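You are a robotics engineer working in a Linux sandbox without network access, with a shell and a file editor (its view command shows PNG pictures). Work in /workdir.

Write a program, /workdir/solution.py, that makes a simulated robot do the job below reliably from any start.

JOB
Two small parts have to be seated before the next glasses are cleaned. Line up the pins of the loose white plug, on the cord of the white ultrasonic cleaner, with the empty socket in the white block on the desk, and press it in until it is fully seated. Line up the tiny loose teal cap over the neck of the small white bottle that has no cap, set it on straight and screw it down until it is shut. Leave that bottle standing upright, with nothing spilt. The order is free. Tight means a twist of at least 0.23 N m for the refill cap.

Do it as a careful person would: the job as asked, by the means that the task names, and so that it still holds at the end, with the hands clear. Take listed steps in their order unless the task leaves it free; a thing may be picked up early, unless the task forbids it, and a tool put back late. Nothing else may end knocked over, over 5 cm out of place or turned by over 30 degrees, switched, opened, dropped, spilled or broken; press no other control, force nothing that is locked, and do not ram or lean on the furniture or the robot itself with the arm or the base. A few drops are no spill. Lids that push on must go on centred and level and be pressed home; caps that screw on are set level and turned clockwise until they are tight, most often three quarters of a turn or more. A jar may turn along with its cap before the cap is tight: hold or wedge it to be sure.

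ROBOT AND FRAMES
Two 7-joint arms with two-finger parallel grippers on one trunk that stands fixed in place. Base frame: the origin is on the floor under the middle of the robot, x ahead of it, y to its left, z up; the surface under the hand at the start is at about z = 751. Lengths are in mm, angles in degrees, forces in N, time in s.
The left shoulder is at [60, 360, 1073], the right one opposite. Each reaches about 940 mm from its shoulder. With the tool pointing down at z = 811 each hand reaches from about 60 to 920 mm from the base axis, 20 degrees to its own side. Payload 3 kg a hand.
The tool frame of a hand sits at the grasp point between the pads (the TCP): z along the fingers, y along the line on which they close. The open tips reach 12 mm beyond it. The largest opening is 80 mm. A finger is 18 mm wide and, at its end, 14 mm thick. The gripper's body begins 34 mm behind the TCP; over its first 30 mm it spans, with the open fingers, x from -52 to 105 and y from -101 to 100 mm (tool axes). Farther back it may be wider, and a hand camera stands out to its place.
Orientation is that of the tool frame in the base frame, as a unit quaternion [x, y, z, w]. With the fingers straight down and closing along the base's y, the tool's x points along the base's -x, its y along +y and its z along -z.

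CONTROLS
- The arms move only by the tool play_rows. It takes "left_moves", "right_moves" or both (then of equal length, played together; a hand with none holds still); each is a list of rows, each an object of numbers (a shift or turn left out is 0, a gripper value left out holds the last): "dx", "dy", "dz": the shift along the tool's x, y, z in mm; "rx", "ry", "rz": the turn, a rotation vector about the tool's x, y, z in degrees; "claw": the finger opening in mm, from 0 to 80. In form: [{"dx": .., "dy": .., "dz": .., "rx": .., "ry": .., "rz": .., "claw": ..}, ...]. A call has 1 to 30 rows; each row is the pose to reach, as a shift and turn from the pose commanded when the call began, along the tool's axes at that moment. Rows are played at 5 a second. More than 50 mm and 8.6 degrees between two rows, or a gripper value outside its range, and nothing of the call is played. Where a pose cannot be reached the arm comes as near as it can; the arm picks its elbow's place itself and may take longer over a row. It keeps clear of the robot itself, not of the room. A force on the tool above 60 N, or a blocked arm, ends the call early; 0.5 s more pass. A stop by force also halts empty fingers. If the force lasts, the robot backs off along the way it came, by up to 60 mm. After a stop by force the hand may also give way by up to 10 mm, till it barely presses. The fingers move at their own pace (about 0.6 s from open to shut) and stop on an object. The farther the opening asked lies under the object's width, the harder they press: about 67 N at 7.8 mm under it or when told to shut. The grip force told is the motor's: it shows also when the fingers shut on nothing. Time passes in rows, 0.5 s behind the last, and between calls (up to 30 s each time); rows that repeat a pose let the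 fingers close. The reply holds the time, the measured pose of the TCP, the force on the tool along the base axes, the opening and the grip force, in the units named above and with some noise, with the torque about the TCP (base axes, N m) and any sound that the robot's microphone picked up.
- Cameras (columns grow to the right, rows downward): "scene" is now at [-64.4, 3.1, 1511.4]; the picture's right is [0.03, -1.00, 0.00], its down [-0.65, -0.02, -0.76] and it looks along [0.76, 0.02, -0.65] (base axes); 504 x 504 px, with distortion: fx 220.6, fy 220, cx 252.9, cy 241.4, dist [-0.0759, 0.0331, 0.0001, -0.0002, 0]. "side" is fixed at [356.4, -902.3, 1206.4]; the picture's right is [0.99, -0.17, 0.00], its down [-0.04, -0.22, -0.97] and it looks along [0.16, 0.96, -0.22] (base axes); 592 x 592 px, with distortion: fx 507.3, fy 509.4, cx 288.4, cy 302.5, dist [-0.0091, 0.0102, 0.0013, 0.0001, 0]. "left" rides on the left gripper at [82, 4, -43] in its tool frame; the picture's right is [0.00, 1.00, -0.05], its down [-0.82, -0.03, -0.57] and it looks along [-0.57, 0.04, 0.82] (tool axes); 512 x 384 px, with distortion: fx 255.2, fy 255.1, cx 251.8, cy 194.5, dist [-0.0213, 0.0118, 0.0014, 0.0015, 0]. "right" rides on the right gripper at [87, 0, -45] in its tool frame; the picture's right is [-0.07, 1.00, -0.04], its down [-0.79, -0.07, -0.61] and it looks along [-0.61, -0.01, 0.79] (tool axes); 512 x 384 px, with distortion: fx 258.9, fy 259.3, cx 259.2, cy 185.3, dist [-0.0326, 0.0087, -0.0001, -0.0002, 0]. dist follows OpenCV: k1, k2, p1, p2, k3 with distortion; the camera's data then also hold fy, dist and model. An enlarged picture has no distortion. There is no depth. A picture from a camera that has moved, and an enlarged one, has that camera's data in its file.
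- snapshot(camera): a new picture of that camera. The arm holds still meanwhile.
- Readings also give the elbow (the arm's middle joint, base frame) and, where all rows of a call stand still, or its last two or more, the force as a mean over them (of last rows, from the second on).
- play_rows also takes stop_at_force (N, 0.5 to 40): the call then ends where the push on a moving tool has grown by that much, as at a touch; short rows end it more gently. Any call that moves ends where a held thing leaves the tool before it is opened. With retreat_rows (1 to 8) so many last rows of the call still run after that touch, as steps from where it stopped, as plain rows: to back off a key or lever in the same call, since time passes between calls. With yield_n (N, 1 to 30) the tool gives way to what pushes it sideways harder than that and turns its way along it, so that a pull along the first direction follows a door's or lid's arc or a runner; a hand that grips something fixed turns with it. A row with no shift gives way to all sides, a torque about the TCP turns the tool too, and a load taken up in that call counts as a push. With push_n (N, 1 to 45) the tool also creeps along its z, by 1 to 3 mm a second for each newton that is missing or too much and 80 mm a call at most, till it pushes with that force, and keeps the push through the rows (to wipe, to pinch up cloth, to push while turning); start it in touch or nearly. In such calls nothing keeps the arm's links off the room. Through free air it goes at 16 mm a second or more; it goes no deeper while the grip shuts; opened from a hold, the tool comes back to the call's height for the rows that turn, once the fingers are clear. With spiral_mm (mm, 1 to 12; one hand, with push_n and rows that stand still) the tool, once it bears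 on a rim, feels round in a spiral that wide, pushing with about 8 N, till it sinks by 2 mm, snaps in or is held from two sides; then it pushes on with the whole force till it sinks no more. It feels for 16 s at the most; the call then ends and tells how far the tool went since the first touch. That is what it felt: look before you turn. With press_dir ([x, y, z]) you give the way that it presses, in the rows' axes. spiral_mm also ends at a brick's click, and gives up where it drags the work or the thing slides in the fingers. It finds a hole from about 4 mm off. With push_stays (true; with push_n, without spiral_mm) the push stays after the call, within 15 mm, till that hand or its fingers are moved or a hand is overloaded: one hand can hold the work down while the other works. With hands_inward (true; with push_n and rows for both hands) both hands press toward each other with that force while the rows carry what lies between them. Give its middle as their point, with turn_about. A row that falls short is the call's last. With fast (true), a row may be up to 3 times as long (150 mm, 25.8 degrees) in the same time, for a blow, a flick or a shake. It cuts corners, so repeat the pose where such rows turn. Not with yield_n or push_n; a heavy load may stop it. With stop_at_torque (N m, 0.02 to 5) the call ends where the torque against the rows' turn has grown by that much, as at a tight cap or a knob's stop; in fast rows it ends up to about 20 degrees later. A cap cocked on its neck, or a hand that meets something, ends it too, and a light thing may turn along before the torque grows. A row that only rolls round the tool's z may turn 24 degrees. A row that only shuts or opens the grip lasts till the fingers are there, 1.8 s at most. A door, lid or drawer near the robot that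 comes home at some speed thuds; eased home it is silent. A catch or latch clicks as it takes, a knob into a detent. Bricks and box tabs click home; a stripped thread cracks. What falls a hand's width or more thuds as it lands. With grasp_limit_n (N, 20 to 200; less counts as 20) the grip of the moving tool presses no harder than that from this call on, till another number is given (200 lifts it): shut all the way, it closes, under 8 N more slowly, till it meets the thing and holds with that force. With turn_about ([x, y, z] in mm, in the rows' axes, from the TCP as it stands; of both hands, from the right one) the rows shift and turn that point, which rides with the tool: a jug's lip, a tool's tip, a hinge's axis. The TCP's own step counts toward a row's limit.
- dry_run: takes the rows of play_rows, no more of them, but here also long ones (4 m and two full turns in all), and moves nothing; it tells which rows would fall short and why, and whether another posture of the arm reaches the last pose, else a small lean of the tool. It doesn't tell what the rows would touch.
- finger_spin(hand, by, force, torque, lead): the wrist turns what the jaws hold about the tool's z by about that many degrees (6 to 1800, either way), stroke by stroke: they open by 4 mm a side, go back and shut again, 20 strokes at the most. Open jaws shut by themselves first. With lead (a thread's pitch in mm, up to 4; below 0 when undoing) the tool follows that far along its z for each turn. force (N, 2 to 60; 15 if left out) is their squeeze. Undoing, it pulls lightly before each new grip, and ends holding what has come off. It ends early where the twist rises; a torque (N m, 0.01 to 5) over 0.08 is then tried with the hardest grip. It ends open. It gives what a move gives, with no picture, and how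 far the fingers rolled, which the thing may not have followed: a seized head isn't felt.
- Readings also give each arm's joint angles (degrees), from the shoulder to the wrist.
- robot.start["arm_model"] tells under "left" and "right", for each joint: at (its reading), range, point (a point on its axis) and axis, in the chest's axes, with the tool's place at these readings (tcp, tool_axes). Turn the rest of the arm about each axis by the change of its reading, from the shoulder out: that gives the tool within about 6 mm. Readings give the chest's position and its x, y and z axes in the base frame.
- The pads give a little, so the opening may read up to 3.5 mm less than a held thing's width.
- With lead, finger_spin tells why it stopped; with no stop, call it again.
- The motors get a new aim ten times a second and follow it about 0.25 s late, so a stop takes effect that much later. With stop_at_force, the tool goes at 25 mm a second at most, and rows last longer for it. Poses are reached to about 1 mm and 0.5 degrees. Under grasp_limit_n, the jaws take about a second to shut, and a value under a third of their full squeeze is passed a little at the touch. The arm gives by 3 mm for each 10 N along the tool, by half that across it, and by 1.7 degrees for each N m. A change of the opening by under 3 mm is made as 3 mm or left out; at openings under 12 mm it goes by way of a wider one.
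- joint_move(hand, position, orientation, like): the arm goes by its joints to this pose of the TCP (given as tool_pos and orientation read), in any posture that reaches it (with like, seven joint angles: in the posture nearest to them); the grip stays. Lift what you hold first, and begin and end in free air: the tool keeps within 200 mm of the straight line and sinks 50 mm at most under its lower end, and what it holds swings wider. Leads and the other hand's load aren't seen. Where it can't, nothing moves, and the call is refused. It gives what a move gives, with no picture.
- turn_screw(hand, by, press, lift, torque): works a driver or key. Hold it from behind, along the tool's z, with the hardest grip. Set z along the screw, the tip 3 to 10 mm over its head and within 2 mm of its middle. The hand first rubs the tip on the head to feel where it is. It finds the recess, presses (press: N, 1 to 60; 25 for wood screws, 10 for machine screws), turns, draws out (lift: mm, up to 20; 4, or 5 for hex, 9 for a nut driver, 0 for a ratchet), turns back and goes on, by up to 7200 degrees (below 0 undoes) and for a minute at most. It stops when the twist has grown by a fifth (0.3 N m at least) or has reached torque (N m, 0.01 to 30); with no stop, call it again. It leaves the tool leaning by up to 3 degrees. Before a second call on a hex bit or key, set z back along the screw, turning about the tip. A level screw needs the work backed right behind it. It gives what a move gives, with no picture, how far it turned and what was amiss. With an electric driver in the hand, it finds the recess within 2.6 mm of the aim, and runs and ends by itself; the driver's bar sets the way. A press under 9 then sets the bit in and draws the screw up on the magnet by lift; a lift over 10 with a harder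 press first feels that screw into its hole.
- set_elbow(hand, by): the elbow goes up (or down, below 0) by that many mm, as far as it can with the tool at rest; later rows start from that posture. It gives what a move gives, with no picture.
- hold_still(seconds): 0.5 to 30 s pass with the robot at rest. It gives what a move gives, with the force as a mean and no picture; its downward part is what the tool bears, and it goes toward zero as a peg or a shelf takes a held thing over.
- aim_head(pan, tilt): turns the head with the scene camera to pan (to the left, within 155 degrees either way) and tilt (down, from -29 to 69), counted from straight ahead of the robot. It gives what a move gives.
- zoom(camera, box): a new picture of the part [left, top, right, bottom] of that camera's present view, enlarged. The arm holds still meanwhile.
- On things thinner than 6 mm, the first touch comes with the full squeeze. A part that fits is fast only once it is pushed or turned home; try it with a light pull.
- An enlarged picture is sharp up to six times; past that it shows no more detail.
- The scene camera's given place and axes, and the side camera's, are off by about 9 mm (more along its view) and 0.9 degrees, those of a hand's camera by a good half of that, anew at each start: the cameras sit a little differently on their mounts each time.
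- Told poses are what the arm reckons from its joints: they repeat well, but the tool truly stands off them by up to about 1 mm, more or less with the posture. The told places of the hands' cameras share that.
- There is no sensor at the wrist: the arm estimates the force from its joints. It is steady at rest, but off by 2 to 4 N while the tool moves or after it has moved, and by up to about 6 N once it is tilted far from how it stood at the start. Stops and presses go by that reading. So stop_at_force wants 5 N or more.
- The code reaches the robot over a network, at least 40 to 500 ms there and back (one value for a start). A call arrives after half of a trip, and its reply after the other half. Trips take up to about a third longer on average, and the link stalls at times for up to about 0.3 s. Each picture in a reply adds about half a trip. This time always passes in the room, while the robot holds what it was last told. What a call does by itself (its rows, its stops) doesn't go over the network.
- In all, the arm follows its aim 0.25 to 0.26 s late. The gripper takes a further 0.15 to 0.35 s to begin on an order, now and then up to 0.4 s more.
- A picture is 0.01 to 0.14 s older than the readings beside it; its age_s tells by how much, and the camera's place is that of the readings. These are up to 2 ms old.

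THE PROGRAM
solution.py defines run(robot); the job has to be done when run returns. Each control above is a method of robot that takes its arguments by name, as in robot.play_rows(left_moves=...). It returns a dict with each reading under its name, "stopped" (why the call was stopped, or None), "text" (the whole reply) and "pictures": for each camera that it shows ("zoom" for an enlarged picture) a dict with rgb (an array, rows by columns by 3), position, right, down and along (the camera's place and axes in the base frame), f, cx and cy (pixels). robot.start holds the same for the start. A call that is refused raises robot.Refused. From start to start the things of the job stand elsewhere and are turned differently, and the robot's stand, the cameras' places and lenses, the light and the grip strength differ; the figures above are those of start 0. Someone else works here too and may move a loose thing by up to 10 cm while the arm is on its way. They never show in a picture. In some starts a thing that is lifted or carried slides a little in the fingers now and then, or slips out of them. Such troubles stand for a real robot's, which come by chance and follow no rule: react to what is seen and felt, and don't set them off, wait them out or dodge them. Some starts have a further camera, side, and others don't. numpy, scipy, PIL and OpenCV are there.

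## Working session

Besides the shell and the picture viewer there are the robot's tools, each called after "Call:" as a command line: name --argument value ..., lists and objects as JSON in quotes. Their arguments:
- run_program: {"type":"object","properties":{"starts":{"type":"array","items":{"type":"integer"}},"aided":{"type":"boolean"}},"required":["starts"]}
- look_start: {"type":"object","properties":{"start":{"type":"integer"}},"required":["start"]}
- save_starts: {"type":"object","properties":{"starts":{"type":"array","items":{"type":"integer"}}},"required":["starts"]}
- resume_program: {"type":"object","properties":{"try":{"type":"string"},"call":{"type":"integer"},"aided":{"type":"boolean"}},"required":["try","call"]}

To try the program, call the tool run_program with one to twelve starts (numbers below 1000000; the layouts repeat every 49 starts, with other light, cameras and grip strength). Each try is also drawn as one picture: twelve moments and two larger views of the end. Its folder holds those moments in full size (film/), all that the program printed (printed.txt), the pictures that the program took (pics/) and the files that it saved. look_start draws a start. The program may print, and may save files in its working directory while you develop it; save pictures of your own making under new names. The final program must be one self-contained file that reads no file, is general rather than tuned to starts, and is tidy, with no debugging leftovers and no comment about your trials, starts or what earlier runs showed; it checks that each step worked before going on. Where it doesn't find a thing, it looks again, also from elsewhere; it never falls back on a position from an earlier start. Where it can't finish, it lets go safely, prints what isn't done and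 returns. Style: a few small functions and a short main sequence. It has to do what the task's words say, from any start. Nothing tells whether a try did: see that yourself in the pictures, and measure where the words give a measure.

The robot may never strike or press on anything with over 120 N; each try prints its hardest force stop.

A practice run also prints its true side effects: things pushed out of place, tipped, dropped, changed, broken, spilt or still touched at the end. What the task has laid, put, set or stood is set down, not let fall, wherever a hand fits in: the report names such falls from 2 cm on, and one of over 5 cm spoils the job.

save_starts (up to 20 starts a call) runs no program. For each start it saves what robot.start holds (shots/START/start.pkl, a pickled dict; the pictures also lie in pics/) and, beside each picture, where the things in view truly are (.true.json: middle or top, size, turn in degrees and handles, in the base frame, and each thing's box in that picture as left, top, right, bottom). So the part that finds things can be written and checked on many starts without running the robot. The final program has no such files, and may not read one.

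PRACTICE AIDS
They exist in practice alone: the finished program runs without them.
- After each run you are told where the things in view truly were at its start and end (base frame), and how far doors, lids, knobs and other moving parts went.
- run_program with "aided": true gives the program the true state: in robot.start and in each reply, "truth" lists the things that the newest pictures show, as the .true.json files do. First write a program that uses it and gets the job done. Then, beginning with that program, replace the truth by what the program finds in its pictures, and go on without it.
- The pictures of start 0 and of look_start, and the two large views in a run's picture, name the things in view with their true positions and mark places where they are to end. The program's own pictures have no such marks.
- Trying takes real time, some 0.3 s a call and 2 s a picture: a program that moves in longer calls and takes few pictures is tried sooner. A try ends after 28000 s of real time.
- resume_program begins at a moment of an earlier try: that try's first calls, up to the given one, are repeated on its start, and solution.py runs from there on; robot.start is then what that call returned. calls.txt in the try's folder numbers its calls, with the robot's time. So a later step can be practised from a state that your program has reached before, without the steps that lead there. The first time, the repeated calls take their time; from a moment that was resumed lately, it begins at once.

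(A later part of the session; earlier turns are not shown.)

Call:
run_program --starts '[218,219,220,221,222,223,225,226,227]' --aided true

```text
start 218: the program ran to its end; ended at 262 s after 171 calls; force stops 0; side effects: none; picture: runs/057_start218/film.png
truly, at the start (base frame, mm): ultrasonic cleaner plug middle [603.0, 30.0, 775.0], turned 157.0 degrees; socket middle [775.0, -187.0, 834.0], turned -95.0 degrees; refill bottle middle [328.0, 119.0, 806.0], turned -169.0 degrees; cleaner lid middle [625.0, 223.0, 847.0], turned to -0.0 degrees (shut 0.0, open 98.0); cleaner start button middle [558.0, 169.0, 838.0], slid to -0.0 (shut 0.0, open 2.0); ultrasonic cleaner middle [614.0, 224.0, 796.0], turned -95.0 degrees; keyboard middle [817.0, 144.0, 1042.0], turned -96.0 degrees; refill cap middle [572.0, 523.0, 855.0], turned -88.0 degrees; empty refill bottle middle [572.0, 523.0, 807.0], turned -88.0 degrees; lens brush middle [677.0, 451.0, 762.0], turned -16.0 degrees; ultrasonic cleaner cord middle [664.0, 58.0, 784.0]; computer mouse middle [948.0, -60.0, 1048.0], turned -104.0 degrees
truly, at the end (base frame, mm): ultrasonic cleaner plug middle [762.0, -186.0, 834.0], turned -95.0 degrees; socket middle [775.0, -187.0, 834.0], turned -95.0 degrees; refill bottle middle [328.0, 119.0, 806.0], turned -169.0 degrees; refill cap middle [572.0, 523.0, 855.0], turned -88.0 degrees; measuring jug middle [482.0, 679.0, 826.0], turned -44.0 degrees; empty refill bottle middle [572.0, 523.0, 807.0], turned -88.0 degrees
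truly, parts that move: cleaner lid turns from 0 (shut) to 98 (open) degrees: -0 at the start, -0 to -0 on the way, -0 at the end; cleaner start button slides from 0 (shut) to 2 (open) mm: -0 at the start, -0 to -0 on the way, -0 at the end; reading glasses left temple turns from 84 (shut) to 0 (open) degrees: 0 at the start, 0 to 0 on the way, 0 at the end; desk lamp switch slides from 0 (shut) to 2 (open) mm: -0 at the start, -0 to -0 on the way, -0 at the end; computer power button slides from 0 (shut) to 2 (open) mm: -0 at the start, -0 to -0 on the way, -0 at the end; reading glasses right temple turns from 88 (shut) to 0 (open) degrees: 0 at the start, 0 to 0 on the way, 0 at the end; top pedestal drawer slides from 0 (shut) to 455 (open) mm: 0 at the start, 0 to 0 on the way, 0 at the end

start 219: the program ran to its end; ended at 438 s after 251 calls; force stops 0; side effects: none; picture: runs/057_start219/film.png
truly, at the start (base frame, mm): ultrasonic cleaner plug middle [866.0, 55.0, 760.0], turned -35.0 degrees; socket middle [952.0, -49.0, 819.0], turned -85.0 degrees; refill bottle middle [497.0, 328.0, 791.0], turned -36.0 degrees; cleaner start button middle [678.0, 265.0, 823.0], slid to -0.0 (shut 0.0, open 2.0); cleaner lid middle [734.0, 330.0, 832.0], turned to -0.0 degrees (shut 0.0, open 98.0); ultrasonic cleaner middle [723.0, 329.0, 781.0], turned -85.0 degrees; refill cap middle [564.0, 40.0, 746.0], turned -80.0 degrees
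truly, at the end (base frame, mm): ultrasonic cleaner plug middle [938.0, -50.0, 819.0], turned -87.0 degrees; socket middle [952.0, -49.0, 819.0], turned -85.0 degrees; refill bottle middle [497.0, 328.0, 791.0], turned -36.0 degrees
truly, parts that move: cleaner start button slides from 0 (shut) to 2 (open) mm: -0 at the start, -0 to -0 on the way, -0 at the end; cleaner lid turns from 0 (shut) to 98 (open) degrees: -0 at the start, -0 to -0 on the way, -0 at the end; reading glasses left temple turns from 84 (shut) to 0 (open) degrees: 0 at the start, 0 to 0 on the way, 0 at the end; desk lamp switch slides from 0 (shut) to 2 (open) mm: -0 at the start, -0 to -0 on the way, -0 at the end; reading glasses right temple turns from 88 (shut) to 0 (open) degrees: 0 at the start, 0 to 0 on the way, 0 at the end; top pedestal drawer slides from 0 (shut) to 455 (open) mm: 0 at the start, 0 to 0 on the way, 0 at the end; computer power button slides from 0 (shut) to 2 (open) mm: -0 at the start, -0 to -0 on the way, -0 at the end

start 220: the program ran to its end; ended at 409 s after 264 calls; force stops 0; side effects: none; picture: runs/057_start220/film.png
truly, at the start (base frame, mm): ultrasonic cleaner plug middle [660.0, 29.0, 776.0], turned -176.0 degrees; socket middle [894.0, -227.0, 835.0], turned -95.0 degrees; refill bottle middle [568.0, -142.0, 807.0], turned -34.0 degrees; cleaner start button middle [677.0, 128.0, 839.0], slid to -0.0 (shut 0.0, open 2.0); cleaner lid middle [744.0, 183.0, 848.0], turned to -0.0 degrees (shut 0.0, open 98.0); refill cap middle [520.0, -85.0, 762.0], turned -61.0 degrees
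truly, at the end (base frame, mm): ultrasonic cleaner plug middle [702.0, 3.0, 776.0], turned 129.0 degrees; socket middle [894.0, -227.0, 835.0], turned -95.0 degrees; refill bottle middle [568.0, -142.0, 807.0], turned -34.0 degrees; measuring jug middle [538.0, 534.0, 827.0], turned -37.0 degrees
truly, parts that move: cleaner start button slides from 0 (shut) to 2 (open) mm: -0 at the start, -0 to -0 on the way, -0 at the end; cleaner lid turns from 0 (shut) to 98 (open) degrees: -0 at the start, -0 to -0 on the way, -0 at the end; reading glasses left temple turns from 84 (shut) to 0 (open) degrees: 0 at the start, 0 to 0 on the way, 0 at the end; desk lamp switch slides from 0 (shut) to 2 (open) mm: -0 at the start, -0 to -0 on the way, -0 at the end; reading glasses right temple turns from 88 (shut) to 0 (open) degrees: 0 at the start, 0 to 0 on the way, 0 at the end; top pedestal drawer slides from 0 (shut) to 455 (open) mm: 0 at the start, 0 to 0 on the way, 0 at the end; computer power button slides from 0 (shut) to 2 (open) mm: -0 at the start, -0 to -0 on the way, -0 at the end
plug_in, try 1: the plug has turned in the fingers
plug_in, try 2: the hand met something on its way

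start 221: the program ran to its end; ended at 760 s after 383 calls; force stops 0; side effects: none; picture: runs/057_start221/film.png
truly, at the start (base frame, mm): ultrasonic cleaner plug middle [727.0, 29.0, 774.0], turned 13.0 degrees; socket middle [938.0, -104.0, 831.0], turned -89.0 degrees; refill bottle middle [540.0, 94.0, 803.0], turned -149.0 degrees; keyboard middle [924.0, 221.0, 1040.0], turned -87.0 degrees; cleaner start button middle [683.0, 225.0, 835.0], slid to -0.0 (shut 0.0, open 2.0); cleaner lid middle [743.0, 287.0, 844.0], turned to -0.0 degrees (shut 0.0, open 98.0); ultrasonic cleaner middle [733.0, 287.0, 794.0], turned -89.0 degrees; refill cap middle [562.0, -10.0, 759.0], turned -76.0 degrees
truly, at the end (base frame, mm): ultrasonic cleaner plug middle [925.0, -104.0, 831.0], turned 91.0 degrees; socket middle [938.0, -104.0, 831.0], turned -89.0 degrees; refill bottle middle [540.0, 94.0, 803.0], turned -149.0 degrees; measuring jug middle [461.0, 658.0, 824.0], turned -127.0 degrees
truly, parts that move: cleaner start button slides from 0 (shut) to 2 (open) mm: -0 at the start, -0 to -0 on the way, -0 at the end; cleaner lid turns from 0 (shut) to 98 (open) degrees: -0 at the start, -0 to -0 on the way, -0 at the end; reading glasses left temple turns from 84 (shut) to 0 (open) degrees: 0 at the start, 0 to 0 on the way, 0 at the end; desk lamp switch slides from 0 (shut) to 2 (open) mm: -0 at the start, -0 to -0 on the way, -0 at the end; reading glasses right temple turns from 88 (shut) to 0 (open) degrees: 0 at the start, 0 to 0 on the way, 0 at the end; top pedestal drawer slides from 0 (shut) to 455 (open) mm: 0 at the start, 0 to 0 on the way, 0 at the end
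plug_in, try 1: what the hand carried slipped out or got caught

start 222: the program ran to its end; ended at 468 s after 281 calls; force stops 0; side effects: none; picture: runs/057_start222/film.png
truly, at the start (base frame, mm): ultrasonic cleaner plug middle [876.0, -87.0, 769.0], turned 123.0 degrees; socket middle [944.0, -211.0, 829.0], turned -93.0 degrees; refill bottle middle [481.0, 60.0, 801.0], turned 136.0 degrees; cleaner start button middle [713.0, 136.0, 833.0], slid to -0.0 (shut 0.0, open 2.0); refill cap middle [579.0, -85.0, 756.0], turned -81.0 degrees; cleaner lid middle [777.0, 193.0, 842.0], turned to -0.0 degrees (shut 0.0, open 98.0); ultrasonic cleaner middle [766.0, 193.0, 791.0], turned -93.0 degrees; keyboard middle [953.0, 114.0, 1038.0], turned -91.0 degrees
truly, at the end (base frame, mm): ultrasonic cleaner plug middle [930.0, -210.0, 829.0], turned -94.0 degrees; socket middle [944.0, -211.0, 829.0], turned -93.0 degrees; refill bottle middle [481.0, 60.0, 801.0], turned 136.0 degrees; measuring jug middle [569.0, 612.0, 821.0], turned -58.0 degrees
truly, parts that move: cleaner start button slides from 0 (shut) to 2 (open) mm: -0 at the start, -0 to -0 on the way, -0 at the end; cleaner lid turns from 0 (shut) to 98 (open) degrees: -0 at the start, -0 to -0 on the way, -0 at the end; reading glasses left temple turns from 84 (shut) to 0 (open) degrees: 0 at the start, 0 to 0 on the way, 0 at the end; reading glasses right temple turns from 88 (shut) to 0 (open) degrees: 0 at the start, 0 to 0 on the way, 0 at the end; desk lamp switch slides from 0 (shut) to 2 (open) mm: -0 at the start, -0 to -0 on the way, -0 at the end; top pedestal drawer slides from 0 (shut) to 455 (open) mm: 0 at the start, 0 to 0 on the way, 0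 at the end
plug_in, try 1: the pins did not find the holes

start 223: the program ran to its end; ended at 264 s after 169 calls; force stops 0; side effects: none; picture: runs/057_start223/film.png
truly, at the start (base frame, mm): ultrasonic cleaner plug middle [609.0, 58.0, 778.0], turned 125.0 degrees; socket middle [830.0, -150.0, 836.0], turned -90.0 degrees; refill bottle middle [475.0, 198.0, 807.0], turned 124.0 degrees; keyboard middle [825.0, 175.0, 1044.0], turned -88.0 degrees; cleaner lid middle [646.0, 246.0, 849.0], turned to -0.0 degrees (shut 0.0, open 98.0); cleaner start button middle [584.0, 186.0, 839.0], slid to -0.0 (shut 0.0, open 2.0); ultrasonic cleaner middle [635.0, 246.0, 798.0], turned -90.0 degrees; refill cap middle [596.0, 541.0, 856.0], turned -127.0 degrees; refill cap middle [441.0, -39.0, 763.0], turned -96.0 degrees; empty refill bottle middle [596.0, 541.0, 809.0], turned -127.0 degrees; computer power button middle [954.0, 306.0, 902.0], slid to -0.0 (shut 0.0, open 2.0); lens brush middle [677.0, 484.0, 764.0], turned -3.0 degrees; ultrasonic cleaner cord middle [675.0, 55.0, 797.0]; reading glasses middle [779.0, 146.0, 779.0], turned -82.0 degrees; monitor screen middle [943.0, 565.0, 1263.0], turned to -0.0 degrees (shut 0.0, open 15.0); reading glasses right temple middle [858.0, 222.0, 779.0], turned to 0.0 degrees (shut 88.0, open 0.0)
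truly, at the end (base frame, mm): ultrasonic cleaner plug middle [816.0, -151.0, 835.0], turned -90.0 degrees; socket middle [830.0, -150.0, 836.0], turned -90.0 degrees; refill bottle middle [475.0, 198.0, 807.0], turned 124.0 degrees; refill cap middle [596.0, 541.0, 856.0], turned -127.0 degrees; measuring jug middle [433.0, 632.0, 828.0], turned -90.0 degrees; empty refill bottle middle [596.0, 541.0, 809.0], turned -127.0 degrees
truly, parts that move: cleaner lid turns from 0 (shut) to 98 (open) degrees: -0 at the start, -0 to -0 on the way, -0 at the end; cleaner start button slides from 0 (shut) to 2 (open) mm: -0 at the start, -0 to -0 on the way, -0 at the end; computer power button slides from 0 (shut) to 2 (open) mm: -0 at the start, -0 to -0 on the way, -0 at the end; monitor screen turns from 0 (shut) to 15 (open) degrees: -0 at the start, -0 to -0 on the way, -0 at the end; reading glasses right temple turns from 88 (shut) to 0 (open) degrees: 0 at the start, 0 to 0 on the way, 0 at the end; reading glasses left temple turns from 84 (shut) to 0 (open) degrees: 0 at the start, 0 to 0 on the way, 0 at the end; desk lamp switch slides from 0 (shut) to 2 (open) mm: -0 at the start, -0 to -0 on the way, -0 at the end; top pedestal drawer slides from 0 (shut) to 455 (open) mm: 0 at the start, 0 to 0 on the way, 0 at the end

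start 225: the program ran to its end; ended at 253 s after 166 calls; force stops 0; side effects: none; picture: runs/057_start225/film.png
truly, at the start (base frame, mm): ultrasonic cleaner plug middle [559.0, -14.0, 772.0], turned 135.0 degrees; socket middle [817.0, -124.0, 829.0], turned -91.0 degrees; refill bottle middle [427.0, 160.0, 801.0], turned 101.0 degrees; cleaner start button middle [576.0, 216.0, 833.0], slid to -0.0 (shut 0.0, open 2.0); cleaner lid middle [638.0, 275.0, 842.0], turned to -0.0 degrees (shut 0.0, open 98.0); keyboard middle [816.0, 201.0, 1037.0], turned -89.0 degrees; ultrasonic cleaner middle [628.0, 275.0, 791.0], turned -91.0 degrees; computer mouse middle [977.0, 27.0, 1045.0], turned -106.0 degrees; ultrasonic cleaner cord middle [651.0, 44.0, 778.0]; refill cap middle [574.0, 569.0, 850.0], turned -147.0 degrees
truly, at the end (base frame, mm): ultrasonic cleaner plug middle [804.0, -123.0, 829.0], turned -91.0 degrees; socket middle [817.0, -124.0, 829.0], turned -91.0 degrees; refill bottle middle [427.0, 160.0, 801.0], turned 101.0 degrees; refill cap middle [574.0, 569.0, 850.0], turned -147.0 degrees; measuring jug middle [426.0, 626.0, 821.0], turned -36.0 degrees
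truly, parts that move: cleaner start button slides from 0 (shut) to 2 (open) mm: -0 at the start, -0 to -0 on the way, -0 at the end; cleaner lid turns from 0 (shut) to 98 (open) degrees: -0 at the start, -0 to -0 on the way, -0 at the end; reading glasses left temple turns from 84 (shut) to 0 (open) degrees: 0 at the start, 0 to 0 on the way, 0 at the end; desk lamp switch slides from 0 (shut) to 2 (open) mm: -0 at the start, -0 to -0 on the way, -0 at the end; reading glasses right temple turns from 88 (shut) to 0 (open) degrees: 0 at the start, 0 to 0 on the way, 0 at the end; computer power button slides from 0 (shut) to 2 (open) mm: -0 at the start, -0 to -0 on the way, -0 at the end; top pedestal drawer slides from 0 (shut) to 455 (open) mm: 0 at the start, 0 to 0 on the way, 0 at the end

start 226: the program ran to its end; ended at 302 s after 168 calls; force stops 0; side effects: none; picture: runs/057_start226/film.png
truly, at the start (base frame, mm): ultrasonic cleaner plug middle [713.0, -109.0, 778.0], turned 176.0 degrees; socket middle [901.0, -249.0, 836.0], turned -94.0 degrees; refill bottle middle [438.0, 90.0, 808.0], turned -126.0 degrees; cleaner start button middle [678.0, 103.0, 840.0], slid to -0.0 (shut 0.0, open 2.0); cleaner lid middle [743.0, 158.0, 849.0], turned to -0.0 degrees (shut 0.0, open 98.0); refill cap middle [518.0, -104.0, 763.0], turned -133.0 degrees; keyboard middle [929.0, 60.0, 1045.0], turned -99.0 degrees; ultrasonic cleaner middle [732.0, 159.0, 798.0], turned -94.0 degrees; ultrasonic cleaner cord middle [754.0, -49.0, 785.0]
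truly, at the end (base frame, mm): ultrasonic cleaner plug middle [887.0, -248.0, 836.0], turned -94.0 degrees; socket middle [901.0, -249.0, 836.0], turned -94.0 degrees; refill bottle middle [438.0, 90.0, 808.0], turned -126.0 degrees; measuring jug middle [535.0, 585.0, 828.0], turned -71.0 degrees
truly, parts that move: cleaner start button slides from 0 (shut) to 2 (open) mm: -0 at the start, -0 to -0 on the way, -0 at the end; cleaner lid turns from 0 (shut) to 98 (open) degrees: -0 at the start, -0 to -0 on the way, -0 at the end; reading glasses left temple turns from 84 (shut) to 0 (open) degrees: 0 at the start, 0 to 0 on the way, 0 at the end; reading glasses right temple turns from 88 (shut) to 0 (open) degrees: 0 at the start, 0 to 0 on the way, 0 at the end; top pedestal drawer slides from 0 (shut) to 455 (open) mm: 0 at the start, 0 to 0 on the way, 0 at the end

start 227: the program ran to its end; ended at 295 s after 179 calls; force stops 0; side effects: none; picture: runs/057_start227/film.png
truly, at the start (base frame, mm): ultrasonic cleaner plug middle [773.0, 44.0, 776.0], turned 136.0 degrees; socket middle [916.0, -162.0, 835.0], turned -88.0 degrees; refill bottle middle [424.0, -127.0, 807.0], turned 127.0 degrees; cleaner start button middle [657.0, 164.0, 839.0], slid to -0.0 (shut 0.0, open 2.0); cleaner lid middle [716.0, 226.0, 848.0], turned to -0.0 degrees (shut 0.0, open 98.0); keyboard middle [898.0, 162.0, 1044.0], turned -86.0 degrees; ultrasonic cleaner middle [705.0, 226.0, 797.0], turned -88.0 degrees; refill cap middle [651.0, 522.0, 856.0], turned -79.0 degrees; refill cap middle [535.0, -46.0, 762.0], turned -98.0 degrees; ultrasonic cleaner cord middle [801.0, 45.0, 771.0]; reading glasses middle [859.0, 132.0, 777.0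], turned -80.0 degrees; empty refill bottle middle [651.0, 522.0, 808.0], turned -79.0 degrees
truly, at the end (base frame, mm): ultrasonic cleaner plug middle [902.0, -163.0, 835.0], turned -88.0 degrees; socket middle [916.0, -162.0, 835.0], turned -88.0 degrees; refill bottle middle [424.0, -127.0, 807.0], turned 127.0 degrees; measuring jug middle [501.0, 625.0, 827.0], turned -86.0 degrees; refill cap middle [651.0, 522.0, 856.0], turned -79.0 degrees
truly, parts that move: cleaner start button slides from 0 (shut) to 2 (open) mm: -0 at the start, -0 to -0 on the way, -0 at the end; cleaner lid turns from 0 (shut) to 98 (open) degrees: -0 at the start, -0 to -0 on the way, -0 at the end; reading glasses left temple turns from 84 (shut) to 0 (open) degrees: 0 at the start, 0 to 0 on the way, 0 at the end; desk lamp switch slides from 0 (shut) to 2 (open) mm: -0 at the start, -0 to -0 on the way, -0 at the end; reading glasses right temple turns from 88 (shut) to 0 (open) degrees: 0 at the start, 0 to 0 on the way, 0 at the end; computer power button slides from 0 (shut) to 2 (open) mm: -0 at the start, -0 to -0 on the way, -0 at the end; top pedestal drawer slides from 0 (shut) to 455 (open) mm: 0 at the start, 0 to 0 on the way, 0 at the end
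```

Call:
run_program --starts '[230,231,237,238,240,241,242,243,244]' --aided true

```text
start 230: the program ran to its end; ended at 391 s after 247 calls; force stops 0; side effects: none; picture: runs/058_start230/film.png
truly, at the start (base frame, mm): ultrasonic cleaner plug middle [809.0, 4.0, 775.0], turned 139.0 degrees; socket middle [827.0, -176.0, 832.0], turned -88.0 degrees; refill bottle middle [385.0, 151.0, 804.0], turned -31.0 degrees; keyboard middle [810.0, 148.0, 1041.0], turned -86.0 degrees; cleaner lid middle [629.0, 212.0, 845.0], turned to -0.0 degrees (shut 0.0, open 98.0); cleaner start button middle [569.0, 150.0, 836.0], slid to -0.0 (shut 0.0, open 2.0); refill cap middle [448.0, -77.0, 759.0], turned -145.0 degrees; ultrasonic cleaner middle [618.0, 212.0, 794.0], turned -88.0 degrees
truly, at the end (base frame, mm): ultrasonic cleaner plug middle [814.0, -177.0, 832.0], turned -88.0 degrees; socket middle [827.0, -176.0, 832.0], turned -88.0 degrees; refill bottle middle [385.0, 151.0, 804.0], turned -31.0 degrees; refill cap middle [542.0, 505.0, 853.0], turned -132.0 degrees; measuring jug middle [386.0, 530.0, 824.0], turned -147.0 degrees; empty refill bottle middle [542.0, 505.0, 805.0], turned -132.0 degrees
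truly, parts that move: cleaner lid turns from 0 (shut) to 98 (open) degrees: -0 at the start, -0 to -0 on the way, -0 at the end; cleaner start button slides from 0 (shut) to 2 (open) mm: -0 at the start, -0 to -0 on the way, -0 at the end; reading glasses left temple turns from 84 (shut) to 0 (open) degrees: 0 at the start, 0 to 0 on the way, 0 at the end; desk lamp switch slides from 0 (shut) to 2 (open) mm: -0 at the start, -0 to -0 on the way, -0 at the end; reading glasses right temple turns from 88 (shut) to 0 (open) degrees: 0 at the start, 0 to 0 on the way, 0 at the end; monitor screen turns from 0 (shut) to 15 (open) degrees: -0 at the start, -0 to -0 on the way, -0 at the end; computer power button slides from 0 (shut) to 2 (open) mm: -0 at the start, -0 to -0 on the way, -0 at the end; top pedestal drawer slides from 0 (shut) to 455 (open) mm: 0 at the start, 0 to 0 on the way, 0 at the end

start 231: the program ran to its end; ended at 314 s after 165 calls; force stops 0; side effects: none; picture: runs/058_start231/film.png
truly, at the start (base frame, mm): ultrasonic cleaner plug middle [622.0, -63.0, 765.0], turned 112.0 degrees; socket middle [822.0, -270.0, 823.0], turned -91.0 degrees; refill bottle middle [435.0, 224.0, 795.0], turned -4.0 degrees; cleaner lid middle [646.0, 129.0, 836.0], turned to -0.0 degrees (shut 0.0, open 98.0); keyboard middle [823.0, 55.0, 1031.0], turned -89.0 degrees; cleaner start button middle [583.0, 71.0, 827.0], slid to -0.0 (shut 0.0, open 2.0); refill cap middle [595.0, 440.0, 843.0], turned -105.0 degrees; ultrasonic cleaner middle [635.0, 130.0, 785.0], turned -91.0 degrees; refill cap middle [452.0, -146.0, 750.0], turned -62.0 degrees; lens brush middle [645.0, 350.0, 750.0], turned -31.0 degrees; empty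 refill bottle middle [595.0, 440.0, 796.0], turned -105.0 degrees; ultrasonic cleaner cord middle [688.0, -68.0, 768.0]; computer power button middle [955.0, 184.0, 889.0], slid to -0.0 (shut 0.0, open 2.0); monitor screen middle [949.0, 443.0, 1250.0], turned to -0.0 degrees (shut 0.0, open 15.0); reading glasses middle [776.0, 27.0, 767.0], turned -83.0 degrees; funnel middle [675.0, 486.0, 771.0], turned -101.0 degrees
truly, at the end (base frame, mm): ultrasonic cleaner plug middle [808.0, -270.0, 823.0], turned -93.0 degrees; socket middle [822.0, -270.0, 823.0], turned -91.0 degrees; refill bottle middle [435.0, 224.0, 795.0], turned -4.0 degrees; measuring jug middle [462.0, 539.0, 815.0], turned -123.0 degrees; refill cap middle [595.0, 440.0, 843.0], turned -105.0 degrees
truly, parts that move: cleaner lid turns from 0 (shut) to 98 (open) degrees: -0 at the start, -0 to -0 on the way, -0 at the end; cleaner start button slides from 0 (shut) to 2 (open) mm: -0 at the start, -0 to -0 on the way, -0 at the end; computer power button slides from 0 (shut) to 2 (open) mm: -0 at the start, -0 to -0 on the way, -0 at the end; monitor screen turns from 0 (shut) to 15 (open) degrees: -0 at the start, -0 to -0 on the way, -0 at the end; reading glasses left temple turns from 84 (shut) to 0 (open) degrees: 0 at the start, 0 to 0 on the way, 0 at the end; reading glasses right temple turns from 88 (shut) to 0 (open) degrees: 0 at the start, 0 to 0 on the way, 0 at the end; top pedestal drawer slides from 0 (shut) to 455 (open) mm: 0 at the start, 0 to 0 on the way, 0 at the end

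start 237: the program ran to its end; ended at 247 s after 171 calls; force stops 0; side effects: none; picture: runs/058_start237/film.png
truly, at the start (base frame, mm): ultrasonic cleaner plug middle [606.0, 96.0, 779.0], turned 48.0 degrees; socket middle [862.0, -67.0, 836.0], turned -87.0 degrees; refill bottle middle [417.0, 281.0, 808.0], turned 127.0 degrees; cleaner start button middle [596.0, 254.0, 840.0], slid to -0.0 (shut 0.0, open 2.0); cleaner lid middle [654.0, 317.0, 850.0], turned to -0.0 degrees (shut 0.0, open 98.0); ultrasonic cleaner middle [644.0, 316.0, 799.0], turned -87.0 degrees; keyboard middle [837.0, 257.0, 1045.0], turned -85.0 degrees; refill cap middle [578.0, 613.0, 857.0], turned -141.0 degrees; ultrasonic cleaner cord middle [670.0, 81.0, 780.0]; empty refill bottle middle [578.0, 613.0, 810.0], turned -141.0 degrees; refill cap middle [476.0, 39.0, 764.0], turned -44.0 degrees
truly, at the end (base frame, mm): ultrasonic cleaner plug middle [848.0, -68.0, 836.0], turned -86.0 degrees; socket middle [862.0, -67.0, 836.0], turned -87.0 degrees; refill bottle middle [417.0, 281.0, 808.0], turned 127.0 degrees; refill cap middle [578.0, 613.0, 857.0], turned -141.0 degrees
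truly, parts that move: cleaner start button slides from 0 (shut) to 2 (open) mm: -0 at the start, -0 to -0 on the way, -0 at the end; cleaner lid turns from 0 (shut) to 98 (open) degrees: -0 at the start, -0 to -0 on the way, -0 at the end; reading glasses left temple turns from 84 (shut) to 0 (open) degrees: 0 at the start, 0 to 0 on the way, 0 at the end; desk lamp switch slides from 0 (shut) to 2 (open) mm: -0 at the start, -0 to -0 on the way, -0 at the end; reading glasses right temple turns from 88 (shut) to 0 (open) degrees: 0 at the start, 0 to 0 on the way, 0 at the end; computer power button slides from 0 (shut) to 2 (open) mm: -0 at the start, -0 to -0 on the way, -0 at the end; top pedestal drawer slides from 0 (shut) to 455 (open) mm: 0 at the start, 0 to 0 on the way, 0 at the end

start 238: the program ran to its end; ended at 266 s after 169 calls; force stops 0; side effects: none; picture: runs/058_start238/film.png
truly, at the start (base frame, mm): ultrasonic cleaner plug middle [768.0, -8.0, 778.0], turned 16.0 degrees; socket middle [904.0, -199.0, 836.0], turned -93.0 degrees; refill bottle middle [540.0, 263.0, 807.0], turned 150.0 degrees; cleaner start button middle [673.0, 148.0, 839.0], slid to -0.0 (shut 0.0, open 2.0); cleaner lid middle [737.0, 205.0, 849.0], turned to -0.0 degrees (shut 0.0, open 98.0); ultrasonic cleaner middle [726.0, 205.0, 798.0], turned -93.0 degrees; refill cap middle [680.0, 500.0, 856.0], turned -142.0 degrees; refill cap middle [538.0, -59.0, 763.0], turned -90.0 degrees; ultrasonic cleaner cord middle [747.0, -36.0, 772.0]; keyboard middle [940.0, 142.0, 1045.0], turned -96.0 degrees; empty refill bottle middle [680.0, 500.0, 809.0], turned -142.0 degrees
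truly, at the end (base frame, mm): ultrasonic cleaner plug middle [890.0, -198.0, 835.0], turned -93.0 degrees; socket middle [904.0, -199.0, 836.0], turned -93.0 degrees; refill bottle middle [540.0, 263.0, 807.0], turned 150.0 degrees; measuring jug middle [543.0, 638.0, 828.0], turned -78.0 degrees; refill cap middle [680.0, 500.0, 856.0], turned -142.0 degrees
truly, parts that move: cleaner start button slides from 0 (shut) to 2 (open) mm: -0 at the start, -0 to -0 on the way, -0 at the end; cleaner lid turns from 0 (shut) to 98 (open) degrees: -0 at the start, -0 to -0 on the way, -0 at the end; reading glasses left temple turns from 84 (shut) to 0 (open) degrees: 0 at the start, 0 to 0 on the way, 0 at the end; reading glasses right temple turns from 88 (shut) to 0 (open) degrees: 0 at the start, 0 to 0 on the way, 0 at the end; desk lamp switch slides from 0 (shut) to 2 (open) mm: -0 at the start, -0 to -0 on the way, -0 at the end; computer power button slides from 0 (shut) to 2 (open) mm: -0 at the start, -0 to -0 on the way, -0 at the end; top pedestal drawer slides from 0 (shut) to 455 (open) mm: 0 at the start, 0 to 0 on the way, 0 at the end

start 240: the program ran to its end; ended at 438 s after 305 calls; force stops 0; side effects: none; picture: runs/058_start240/film.png
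truly, at the start (base frame, mm): ultrasonic cleaner plug middle [761.0, 28.0, 777.0], turned -169.0 degrees; socket middle [785.0, -112.0, 835.0], turned -92.0 degrees; refill bottle middle [436.0, 122.0, 807.0], turned -174.0 degrees; cleaner start button middle [549.0, 232.0, 839.0], slid to -0.0 (shut 0.0, open 2.0); cleaner lid middle [613.0, 289.0, 848.0], turned to -0.0 degrees (shut 0.0, open 98.0); keyboard middle [808.0, 238.0, 1044.0], turned -92.0 degrees; ultrasonic cleaner middle [602.0, 290.0, 797.0], turned -92.0 degrees; ultrasonic cleaner cord middle [667.0, 83.0, 814.0]; refill cap middle [398.0, 18.0, 762.0], turned -70.0 degrees; reading glasses middle [747.0, 186.0, 777.0], turned -84.0 degrees
truly, at the end (base frame, mm): ultrasonic cleaner plug middle [771.0, -112.0, 835.0], turned 89.0 degrees; socket middle [785.0, -112.0, 835.0], turned -92.0 degrees; refill bottle middle [436.0, 122.0, 807.0], turned -174.0 degrees; refill cap middle [569.0, 594.0, 856.0], turned -37.0 degrees; measuring jug middle [410.0, 682.0, 827.0], turned -92.0 degrees; empty refill bottle middle [569.0, 594.0, 808.0], turned -37.0 degrees
truly, parts that move: cleaner start button slides from 0 (shut) to 2 (open) mm: -0 at the start, -0 to -0 on the way, -0 at the end; cleaner lid turns from 0 (shut) to 98 (open) degrees: -0 at the start, -0 to -0 on the way, -0 at the end; reading glasses left temple turns from 84 (shut) to 0 (open) degrees: 0 at the start, 0 to 0 on the way, 0 at the end; desk lamp switch slides from 0 (shut) to 2 (open) mm: -0 at the start, -0 to -0 on the way, -0 at the end; top pedestal drawer slides from 0 (shut) to 455 (open) mm: 0 at the start, 0 to 0 on the way, 0 at the end; reading glasses right temple turns from 88 (shut) to 0 (open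) degrees: 0 at the start, 0 to 0 on the way, 0 at the end; computer power button slides from 0 (shut) to 2 (open) mm: -0 at the start, -0 to -0 on the way, -0 at the end
plug_in, try 1: the fingers missed what they should take

start 241: the program ran to its end; ended at 566 s after 302 calls; force stops 0; side effects: none; picture: runs/058_start241/film.png
truly, at the start (base frame, mm): ultrasonic cleaner plug middle [828.0, -92.0, 760.0], turned 71.0 degrees; socket middle [829.0, -242.0, 819.0], turned -87.0 degrees; refill bottle middle [404.0, 141.0, 791.0], turned 60.0 degrees; keyboard middle [813.0, 52.0, 1028.0], turned -86.0 degrees; cleaner lid middle [625.0, 143.0, 832.0], turned to -0.0 degrees (shut 0.0, open 98.0); cleaner start button middle [566.0, 81.0, 823.0], slid to -0.0 (shut 0.0, open 2.0); ultrasonic cleaner middle [614.0, 143.0, 781.0], turned -87.0 degrees; refill cap middle [543.0, 453.0, 840.0], turned -33.0 degrees; refill cap middle [454.0, -149.0, 746.0], turned -80.0 degrees; lens brush middle [684.0, 306.0, 747.0], turned -61.0 degrees; monitor screen middle [905.0, 478.0, 1246.0], turned to -0.0 degrees (shut 0.0, open 15.0); monitor middle [943.0, 480.0, 1108.0], turned -87.0 degrees; empty refill bottle middle [543.0, 453.0, 792.0], turned -33.0 degrees; reading glasses middle [760.0, 50.0, 764.0], turned -79.0 degrees; ultrasonic cleaner cord middle [767.0, -79.0, 754.0]; computer mouse middle [972.0, -103.0, 1035.0], turned -102.0 degrees
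truly, at the end (base frame, mm): ultrasonic cleaner plug middle [815.0, -243.0, 819.0], turned -88.0 degrees; socket middle [829.0, -242.0, 819.0], turned -87.0 degrees; refill bottle middle [404.0, 141.0, 791.0], turned 60.0 degrees; refill cap middle [543.0, 453.0, 840.0], turned -33.0 degrees; measuring jug middle [391.0, 518.0, 811.0], turned -87.0 degrees; empty refill bottle middle [543.0, 453.0, 792.0], turned -33.0 degrees
truly, parts that move: cleaner lid turns from 0 (shut) to 98 (open) degrees: -0 at the start, -0 to -0 on the way, -0 at the end; cleaner start button slides from 0 (shut) to 2 (open) mm: -0 at the start, -0 to -0 on the way, -0 at the end; monitor screen turns from 0 (shut) to 15 (open) degrees: -0 at the start, -0 to -0 on the way, -0 at the end; reading glasses left temple turns from 84 (shut) to 0 (open) degrees: 0 at the start, 0 to 0 on the way, 0 at the end; reading glasses right temple turns from 88 (shut) to 0 (open) degrees: 0 at the start, 0 to 0 on the way, 0 at the end; desk lamp switch slides from 0 (shut) to 2 (open) mm: -0 at the start, -0 to -0 on the way, -0 at the end; top pedestal drawer slides from 0 (shut) to 455 (open) mm: 0 at the start, 0 to 0 on the way, 0 at the end
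plug_in, try 1: the fingers missed what they should take

start 242: the program ran to its end; ended at 152 s after 102 calls; force stops 0; side effects: none; picture: runs/058_start242/film.png
truly, at the start (base frame, mm): ultrasonic cleaner plug middle [832.0, 48.0, 770.0], turned 65.0 degrees; socket middle [917.0, -78.0, 829.0], turned -86.0 degrees; refill bottle middle [561.0, 285.0, 801.0], turned 112.0 degrees; cleaner lid middle [706.0, 304.0, 842.0], turned to -0.0 degrees (shut 0.0, open 98.0); cleaner start button middle [649.0, 241.0, 833.0], slid to -0.0 (shut 0.0, open 2.0); keyboard middle [889.0, 246.0, 1039.0], turned -84.0 degrees; ultrasonic cleaner middle [695.0, 304.0, 792.0], turned -86.0 degrees; refill cap middle [615.0, 608.0, 850.0], turned -102.0 degrees; red glasses case lid middle [124.0, -697.0, 843.0], turned to -0.0 degrees (shut 0.0, open 96.0); empty refill bottle middle [615.0, 608.0, 803.0], turned -102.0 degrees; red glasses case middle [124.0, -696.0, 814.0], turned -170.0 degrees; lens brush middle [696.0, 532.0, 758.0], turned 3.0 degrees; measuring jug middle [446.0, 631.0, 822.0], turned -103.0 degrees; green glasses case lid middle [122.0, -817.0, 843.0], turned to -0.0 degrees (shut 0.0, open 96.0)
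truly, at the end (base frame, mm): ultrasonic cleaner plug middle [832.0, 48.0, 770.0], turned 65.0 degrees; socket middle [917.0, -78.0, 829.0], turned -86.0 degrees; refill bottle middle [561.0, 285.0, 801.0], turned 112.0 degrees; measuring jug middle [446.0, 631.0, 822.0], turned -103.0 degrees; refill cap middle [615.0, 608.0, 850.0], turned -102.0 degrees
truly, parts that move: cleaner lid turns from 0 (shut) to 98 (open) degrees: -0 at the start, -0 to -0 on the way, -0 at the end; cleaner start button slides from 0 (shut) to 2 (open) mm: -0 at the start, -0 to -0 on the way, -0 at the end; red glasses case lid turns from 0 (shut) to 96 (open) degrees: -0 at the start, -0 to -0 on the way, -0 at the end; green glasses case lid turns from 0 (shut) to 96 (open) degrees: -0 at the start, -0 to -0 on the way, -0 at the end; reading glasses left temple turns from 84 (shut) to 0 (open) degrees: 0 at the start, 0 to 0 on the way, 0 at the end; reading glasses right temple turns from 88 (shut) to 0 (open) degrees: 0 at the start, 0 to 0 on the way, 0 at the end; desk lamp switch slides from 0 (shut) to 2 (open) mm: -0 at the start, -0 to -0 on the way, -0 at the end
plug_in, try 1: the plug was not found
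plug_in, try 2: the plug was not found

start 243: the program ran to its end; ended at 467 s after 266 calls; force stops 0; side effects: none; picture: runs/058_start243/film.png
truly, at the start (base frame, mm): ultrasonic cleaner plug middle [571.0, 15.0, 770.0], turned 94.0 degrees; socket middle [830.0, -181.0, 827.0], turned -94.0 degrees; refill bottle middle [328.0, 5.0, 799.0], turned 136.0 degrees; keyboard middle [849.0, 181.0, 1035.0], turned -99.0 degrees; cleaner lid middle [672.0, 226.0, 840.0], turned to -0.0 degrees (shut 0.0, open 98.0); cleaner start button middle [607.0, 170.0, 831.0], slid to -0.0 (shut 0.0, open 2.0); ultrasonic cleaner middle [661.0, 227.0, 789.0], turned -94.0 degrees; ultrasonic cleaner cord middle [659.0, 9.0, 777.0]; reading glasses middle [798.0, 117.0, 771.0], turned -86.0 degrees; refill cap middle [458.0, -33.0, 754.0], turned -142.0 degrees; refill cap middle [620.0, 521.0, 847.0], turned -131.0 degrees; reading glasses right temple middle [882.0, 189.0, 770.0], turned to 0.0 degrees (shut 88.0, open 0.0); computer power button middle [983.0, 266.0, 893.0], slid to -0.0 (shut 0.0, open 2.0); lens brush middle [788.0, 404.0, 754.0], turned -30.0 degrees; empty refill bottle middle [620.0, 521.0, 800.0], turned -131.0 degrees; reading glasses left temple middle [891.0, 58.0, 770.0], turned to 0.0 degrees (shut 84.0, open 0.0)
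truly, at the end (base frame, mm): ultrasonic cleaner plug middle [817.0, -180.0, 827.0], turned 86.0 degrees; socket middle [830.0, -181.0, 827.0], turned -94.0 degrees; refill bottle middle [328.0, 5.0, 799.0], turned 136.0 degrees; measuring jug middle [452.0, 599.0, 819.0], turned -96.0 degrees; refill cap middle [620.0, 521.0, 847.0], turned -131.0 degrees
truly, parts that move: cleaner lid turns from 0 (shut) to 98 (open) degrees: -0 at the start, -0 to -0 on the way, -0 at the end; cleaner start button slides from 0 (shut) to 2 (open) mm: -0 at the start, -0 to -0 on the way, -0 at the end; reading glasses right temple turns from 88 (shut) to 0 (open) degrees: 0 at the start, 0 to 0 on the way, 0 at the end; computer power button slides from 0 (shut) to 2 (open) mm: -0 at the start, -0 to -0 on the way, -0 at the end; reading glasses left temple turns from 84 (shut) to 0 (open) degrees: 0 at the start, 0 to 0 on the way, 0 at the end; desk lamp switch slides from 0 (shut) to 2 (open) mm: -0 at the start, -0 to -0 on the way, -0 at the end; top pedestal drawer slides from 0 (shut) to 455 (open) mm: 0 at the start, 0 to 0 on the way, 0 at the end
plug_in, try 1: the pins did not find the holes

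start 244: the program ran to its end; ended at 650 s after 342 calls; force stops 0; side effects: none; picture: runs/058_start244/film.png
truly, at the start (base frame, mm): ultrasonic cleaner plug middle [703.0, 66.0, 771.0], turned 84.0 degrees; socket middle [958.0, -91.0, 828.0], turned -86.0 degrees; refill bottle middle [603.0, 181.0, 800.0], turned -45.0 degrees; cleaner start button middle [685.0, 223.0, 832.0], slid to -0.0 (shut 0.0, open 2.0); cleaner lid middle [741.0, 288.0, 841.0], turned to -0.0 degrees (shut 0.0, open 98.0); keyboard middle [925.0, 232.0, 1037.0], turned -84.0 degrees; refill cap middle [642.0, 577.0, 849.0], turned -44.0 degrees; ultrasonic cleaner middle [730.0, 287.0, 790.0], turned -86.0 degrees
truly, at the end (base frame, mm): ultrasonic cleaner plug middle [944.0, -92.0, 828.0], turned -86.0 degrees; socket middle [958.0, -91.0, 828.0], turned -86.0 degrees; refill bottle middle [603.0, 181.0, 800.0], turned -45.0 degrees; measuring jug middle [496.0, 656.0, 820.0], turned -86.0 degrees; refill cap middle [642.0, 577.0, 849.0], turned -44.0 degrees
truly, parts that move: cleaner start button slides from 0 (shut) to 2 (open) mm: -0 at the start, -0 to -0 on the way, -0 at the end; cleaner lid turns from 0 (shut) to 98 (open) degrees: -0 at the start, -0 to -0 on the way, -0 at the end; reading glasses left temple turns from 84 (shut) to 0 (open) degrees: 0 at the start, 0 to 0 on the way, 0 at the end; desk lamp switch slides from 0 (shut) to 2 (open) mm: -0 at the start, -0 to -0 on the way, -0 at the end; reading glasses right temple turns from 88 (shut) to 0 (open) degrees: 0 at the start, 0 to 0 on the way, 0 at the end; top pedestal drawer slides from 0 (shut) to 455 (open) mm: 0 at the start, 0 to 0 on the way, 0 at the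 end; computer power button slides from 0 (shut) to 2 (open) mm: -0 at the start, -0 to -0 on the way, -0 at the end; middle pedestal drawer slides from 0 (shut) to 455 (open) mm: 0 at the start, 0 to 0 on the way, 0 at the end
plug_in, try 1: the plug is not in the socket
```

```bash
cd /workdir; python dev/s3.py 057 058
```

```text
057_start218:
  #93 fit 0.90 z0.91 p(1.73l){side l10 r-0 h0.0 a-0 w-252} c0.88 c0.87 h0.96 touch6.0 in5.8 insert touch13.5 *snap* press
  cleaner [0. 0. 0.]
057_start219:
  #97 fit 0.96 z0.91 s(0.91l){END l46 r-40 h0.0 a0 w-34} c0.98 c0.98 shift
  #169 fit 0.98 z0.91 p(1.31r){side l2 r-0 h0.0 a-0 w-19} c0.94 c0.9 h0.95 touch14.3 in13.7 insert touch12.8 *snap* press
  cleaner [0. 0. 0.]
057_start220:
  #84 fit 0.79 z0.9 p(-8.25r){side l60 r-12 h6.6 a-4 w68} s(-0.63r){side l26 r5 h1.9 a0 w9} c0.74 c0.91 shift
  #147 fit 0.95 z0.82 p(-0.20r){side l1 r-0 h0.6 a0 w-283} c0.91 c0.91 h0.69 !the plug has turned in t g52.0
  #231 fit 0.88 z0.52 p(-8.48r){side l44 r-30 h4.2 a-0 w112} s(-9.94r){side l43 r-37 h4.5 a0 w-36} c0.9 c0.92 !the hand met something o g52.0
  cleaner [0. 0. 0.]
057_start221:
  #93 fit 0.94 z0.67 p(-5.15r){side^ l59 r-34 h3.1 a0 w124} s(1.33l){END l25 r-50 h0.0 a0 w2} c0.94 c0.9 shift
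  #166 fit 0.96 z0.89 p(0.70r){side l15 r-7 h0.0 a-0 w248} c0.87 c0.81 !what the hand carried sl g51.5
  #235 fit 0.95 z0.66 p(-5.45r){side^ l59 r-34 h3.4 a-4 w125} s(1.31l){END l24 r-50 h0.0 a0 w2} c0.92 c0.91 shift
  #310 fit 0.94 z0.89 p(0.37r){side^ l27 r0 h0.3 a-0 w93} c0.94 c0.81 h0.8 touch5.4 in4.4 insert touch13.2 *snap* press
  cleaner [0. 0. 0.]
057_start222:
  #88 fit 0.95 z0.87 p(0.29r){side l29 r11 h0.0 a-0 w-203} c0.96 c0.96 h0.9 touch20.2 spiral15.7 h0.95 touch20.1 spiral19.9 h0.94 touch20.6 spiral20.4 !the pins did not find th g51.5
  #201 fit 0.91 z0.88 p(-0.30r){side l37 r-17 h0.0 a0 w-170} c0.98 c0.96 h0.92 touch13.9 in13.2 insert touch12.7 *snap* press
  cleaner [0. 0. 0.]
057_start223:
  #91 fit 0.98 z0.99 p(1.39l){side l27 r-0 h0.0 a-0 w-216} c0.92 c0.91 h0.99 touch12.6 in7.0 insert touch12.5 *snap* press
  cleaner [0. 0. 0.]
057_start225: p(1.83r){side l27 r0 h0.0 a0 w134} c0.91 c0.9 h0.98 touch11.3 in8.5 insert touch12.8 *snap* press
  cleaner [0. 0. 0.]
057_start226:
  #85 fit 0.96 z0.97 p(0.91r){side l20 r5 h0.0 a-0 w-258} c0.94 c0.95 h0.96 touch15.9 spiral4.2 in4.3 insert touch13.5 *snap* press
  cleaner [0. 0. 0.]
057_start227:
  #87 fit 0.96 z0.89 p(-0.02r){side l30 r-0 h0.0 a-0 w-224} c0.95 c0.98 h0.71 touch21.8 spiral21.4 h0.91 touch20.0 spiral12.5 in12.5 insert touch12.6 *snap* press
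  cleaner [0. 0. 0.]
058_start230: d(-0.28r) drag
  #165 fit 0.97 z0.88 p(2.14r){side l21 r-0 h0.0 a0 w-140} c0.97 c0.96 h0.97 touch22.2 spiral21.9 h0.95 touch14.7 in12.2 insert touch12.8 *snap* press
  cleaner [ -5. -12.   0.]
058_start231:
  #91 fit 0.93 z0.96 p(1.46r){side l33 r-10 h0.0 a0 w-215} c0.95 c0.94 h0.94 touch19.5 spiral10.0 in9.8 insert touch13.0 *snap* press
  cleaner [0. 0. 0.]
058_start237: p(1.85l){side l13 r3 h0.0 a-0 w-123} c0.97 c0.81 h0.95 touch12.8 in7.3 insert touch13.7 *snap* press
  cleaner [0. 0. 0.]
058_start238:
  #89 fit 0.97 z0.96 p(0.29r){side l25 r-7 h0.0 a0 w-121} c0.97 c0.97 h0.98 touch13.7 in7.0 insert touch12.5 *snap* press
  cleaner [0. 0. 0.]
058_start240:
  #97 fit 0.89 z0.95 s(-0.80r){END l42 r40 h0.6 a0 w-46} c0.91 c0.9 !the fingers missed what  g58.1
  #171 fit 0.92 z0.98 d(0.61l) drag
  #226 fit 0.92 z0.71 p(0.50l){side^ l45 r8 h0.0 a-0 w-62} c0.94 c0.94 h0.85 touch11.9 in7.9 insert touch13.1 *snap* press
  cleaner [ -3. -13.   0.]
058_start241:
  #95 fit 0.94 z0.87 s(0.41r){side l41 r-21 h0.0 a0 w-70} c0.97 c0.97 shift
  #162 fit 0.98 z0.87 p(1.30r){side l20 r-11 h0.0 a0 w-104} c0.98 c0.97 !the fingers missed what  g51.6
  #225 fit 0.98 z0.86 p(0.79r){side l4 r2 h0.0 a-0 w-65} c0.98 c0.98 h0.93 touch17.8 spiral5.5 in5.5 insert touch13.5 *snap* press
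  cleaner [-5. -7.  0.]
058_start242: !the plug was not found g80.0 !the plug was not found g80.0
  cleaner [0. 0. 0.]
058_start243: p(1.73r){side l52 r-0 h0.0 a-0 w-188} c0.94 c0.96 h0.93 touch22.0 spiral16.7 h0.96 touch20.8 spiral15.7 h0.93 touch21.5 spiral16.6 !the pins did not find th g52.1
  #192 fit 0.93 z0.91 p(0.53r){side^ l1 r0 h0.0 a0 w41} c0.7 c0.58 h0.93 touch7.5 in7.5 insert touch13.2 *snap* press
  cleaner [ 12. -34.   0.]
058_start244: p(0.56r){side l34 r-8 h0.0 a0 w-182} c0.97 c0.94 h0.75 touch19.8 spiral14.5 in14.5 insert touch13.2 !the plug is not in the s g80.0
  #208 fit 0.96 z0.89 d(1.83r) drag
  #264 fit 0.98 z0.88 p(2.40r){side l10 r1 h0.0 a0 w-5} c0.95 c0.86 h0.95 touch17.8 spiral5.6 in5.4 insert touch12.8 *snap* press
  cleaner [-3. -4.  0.]
```

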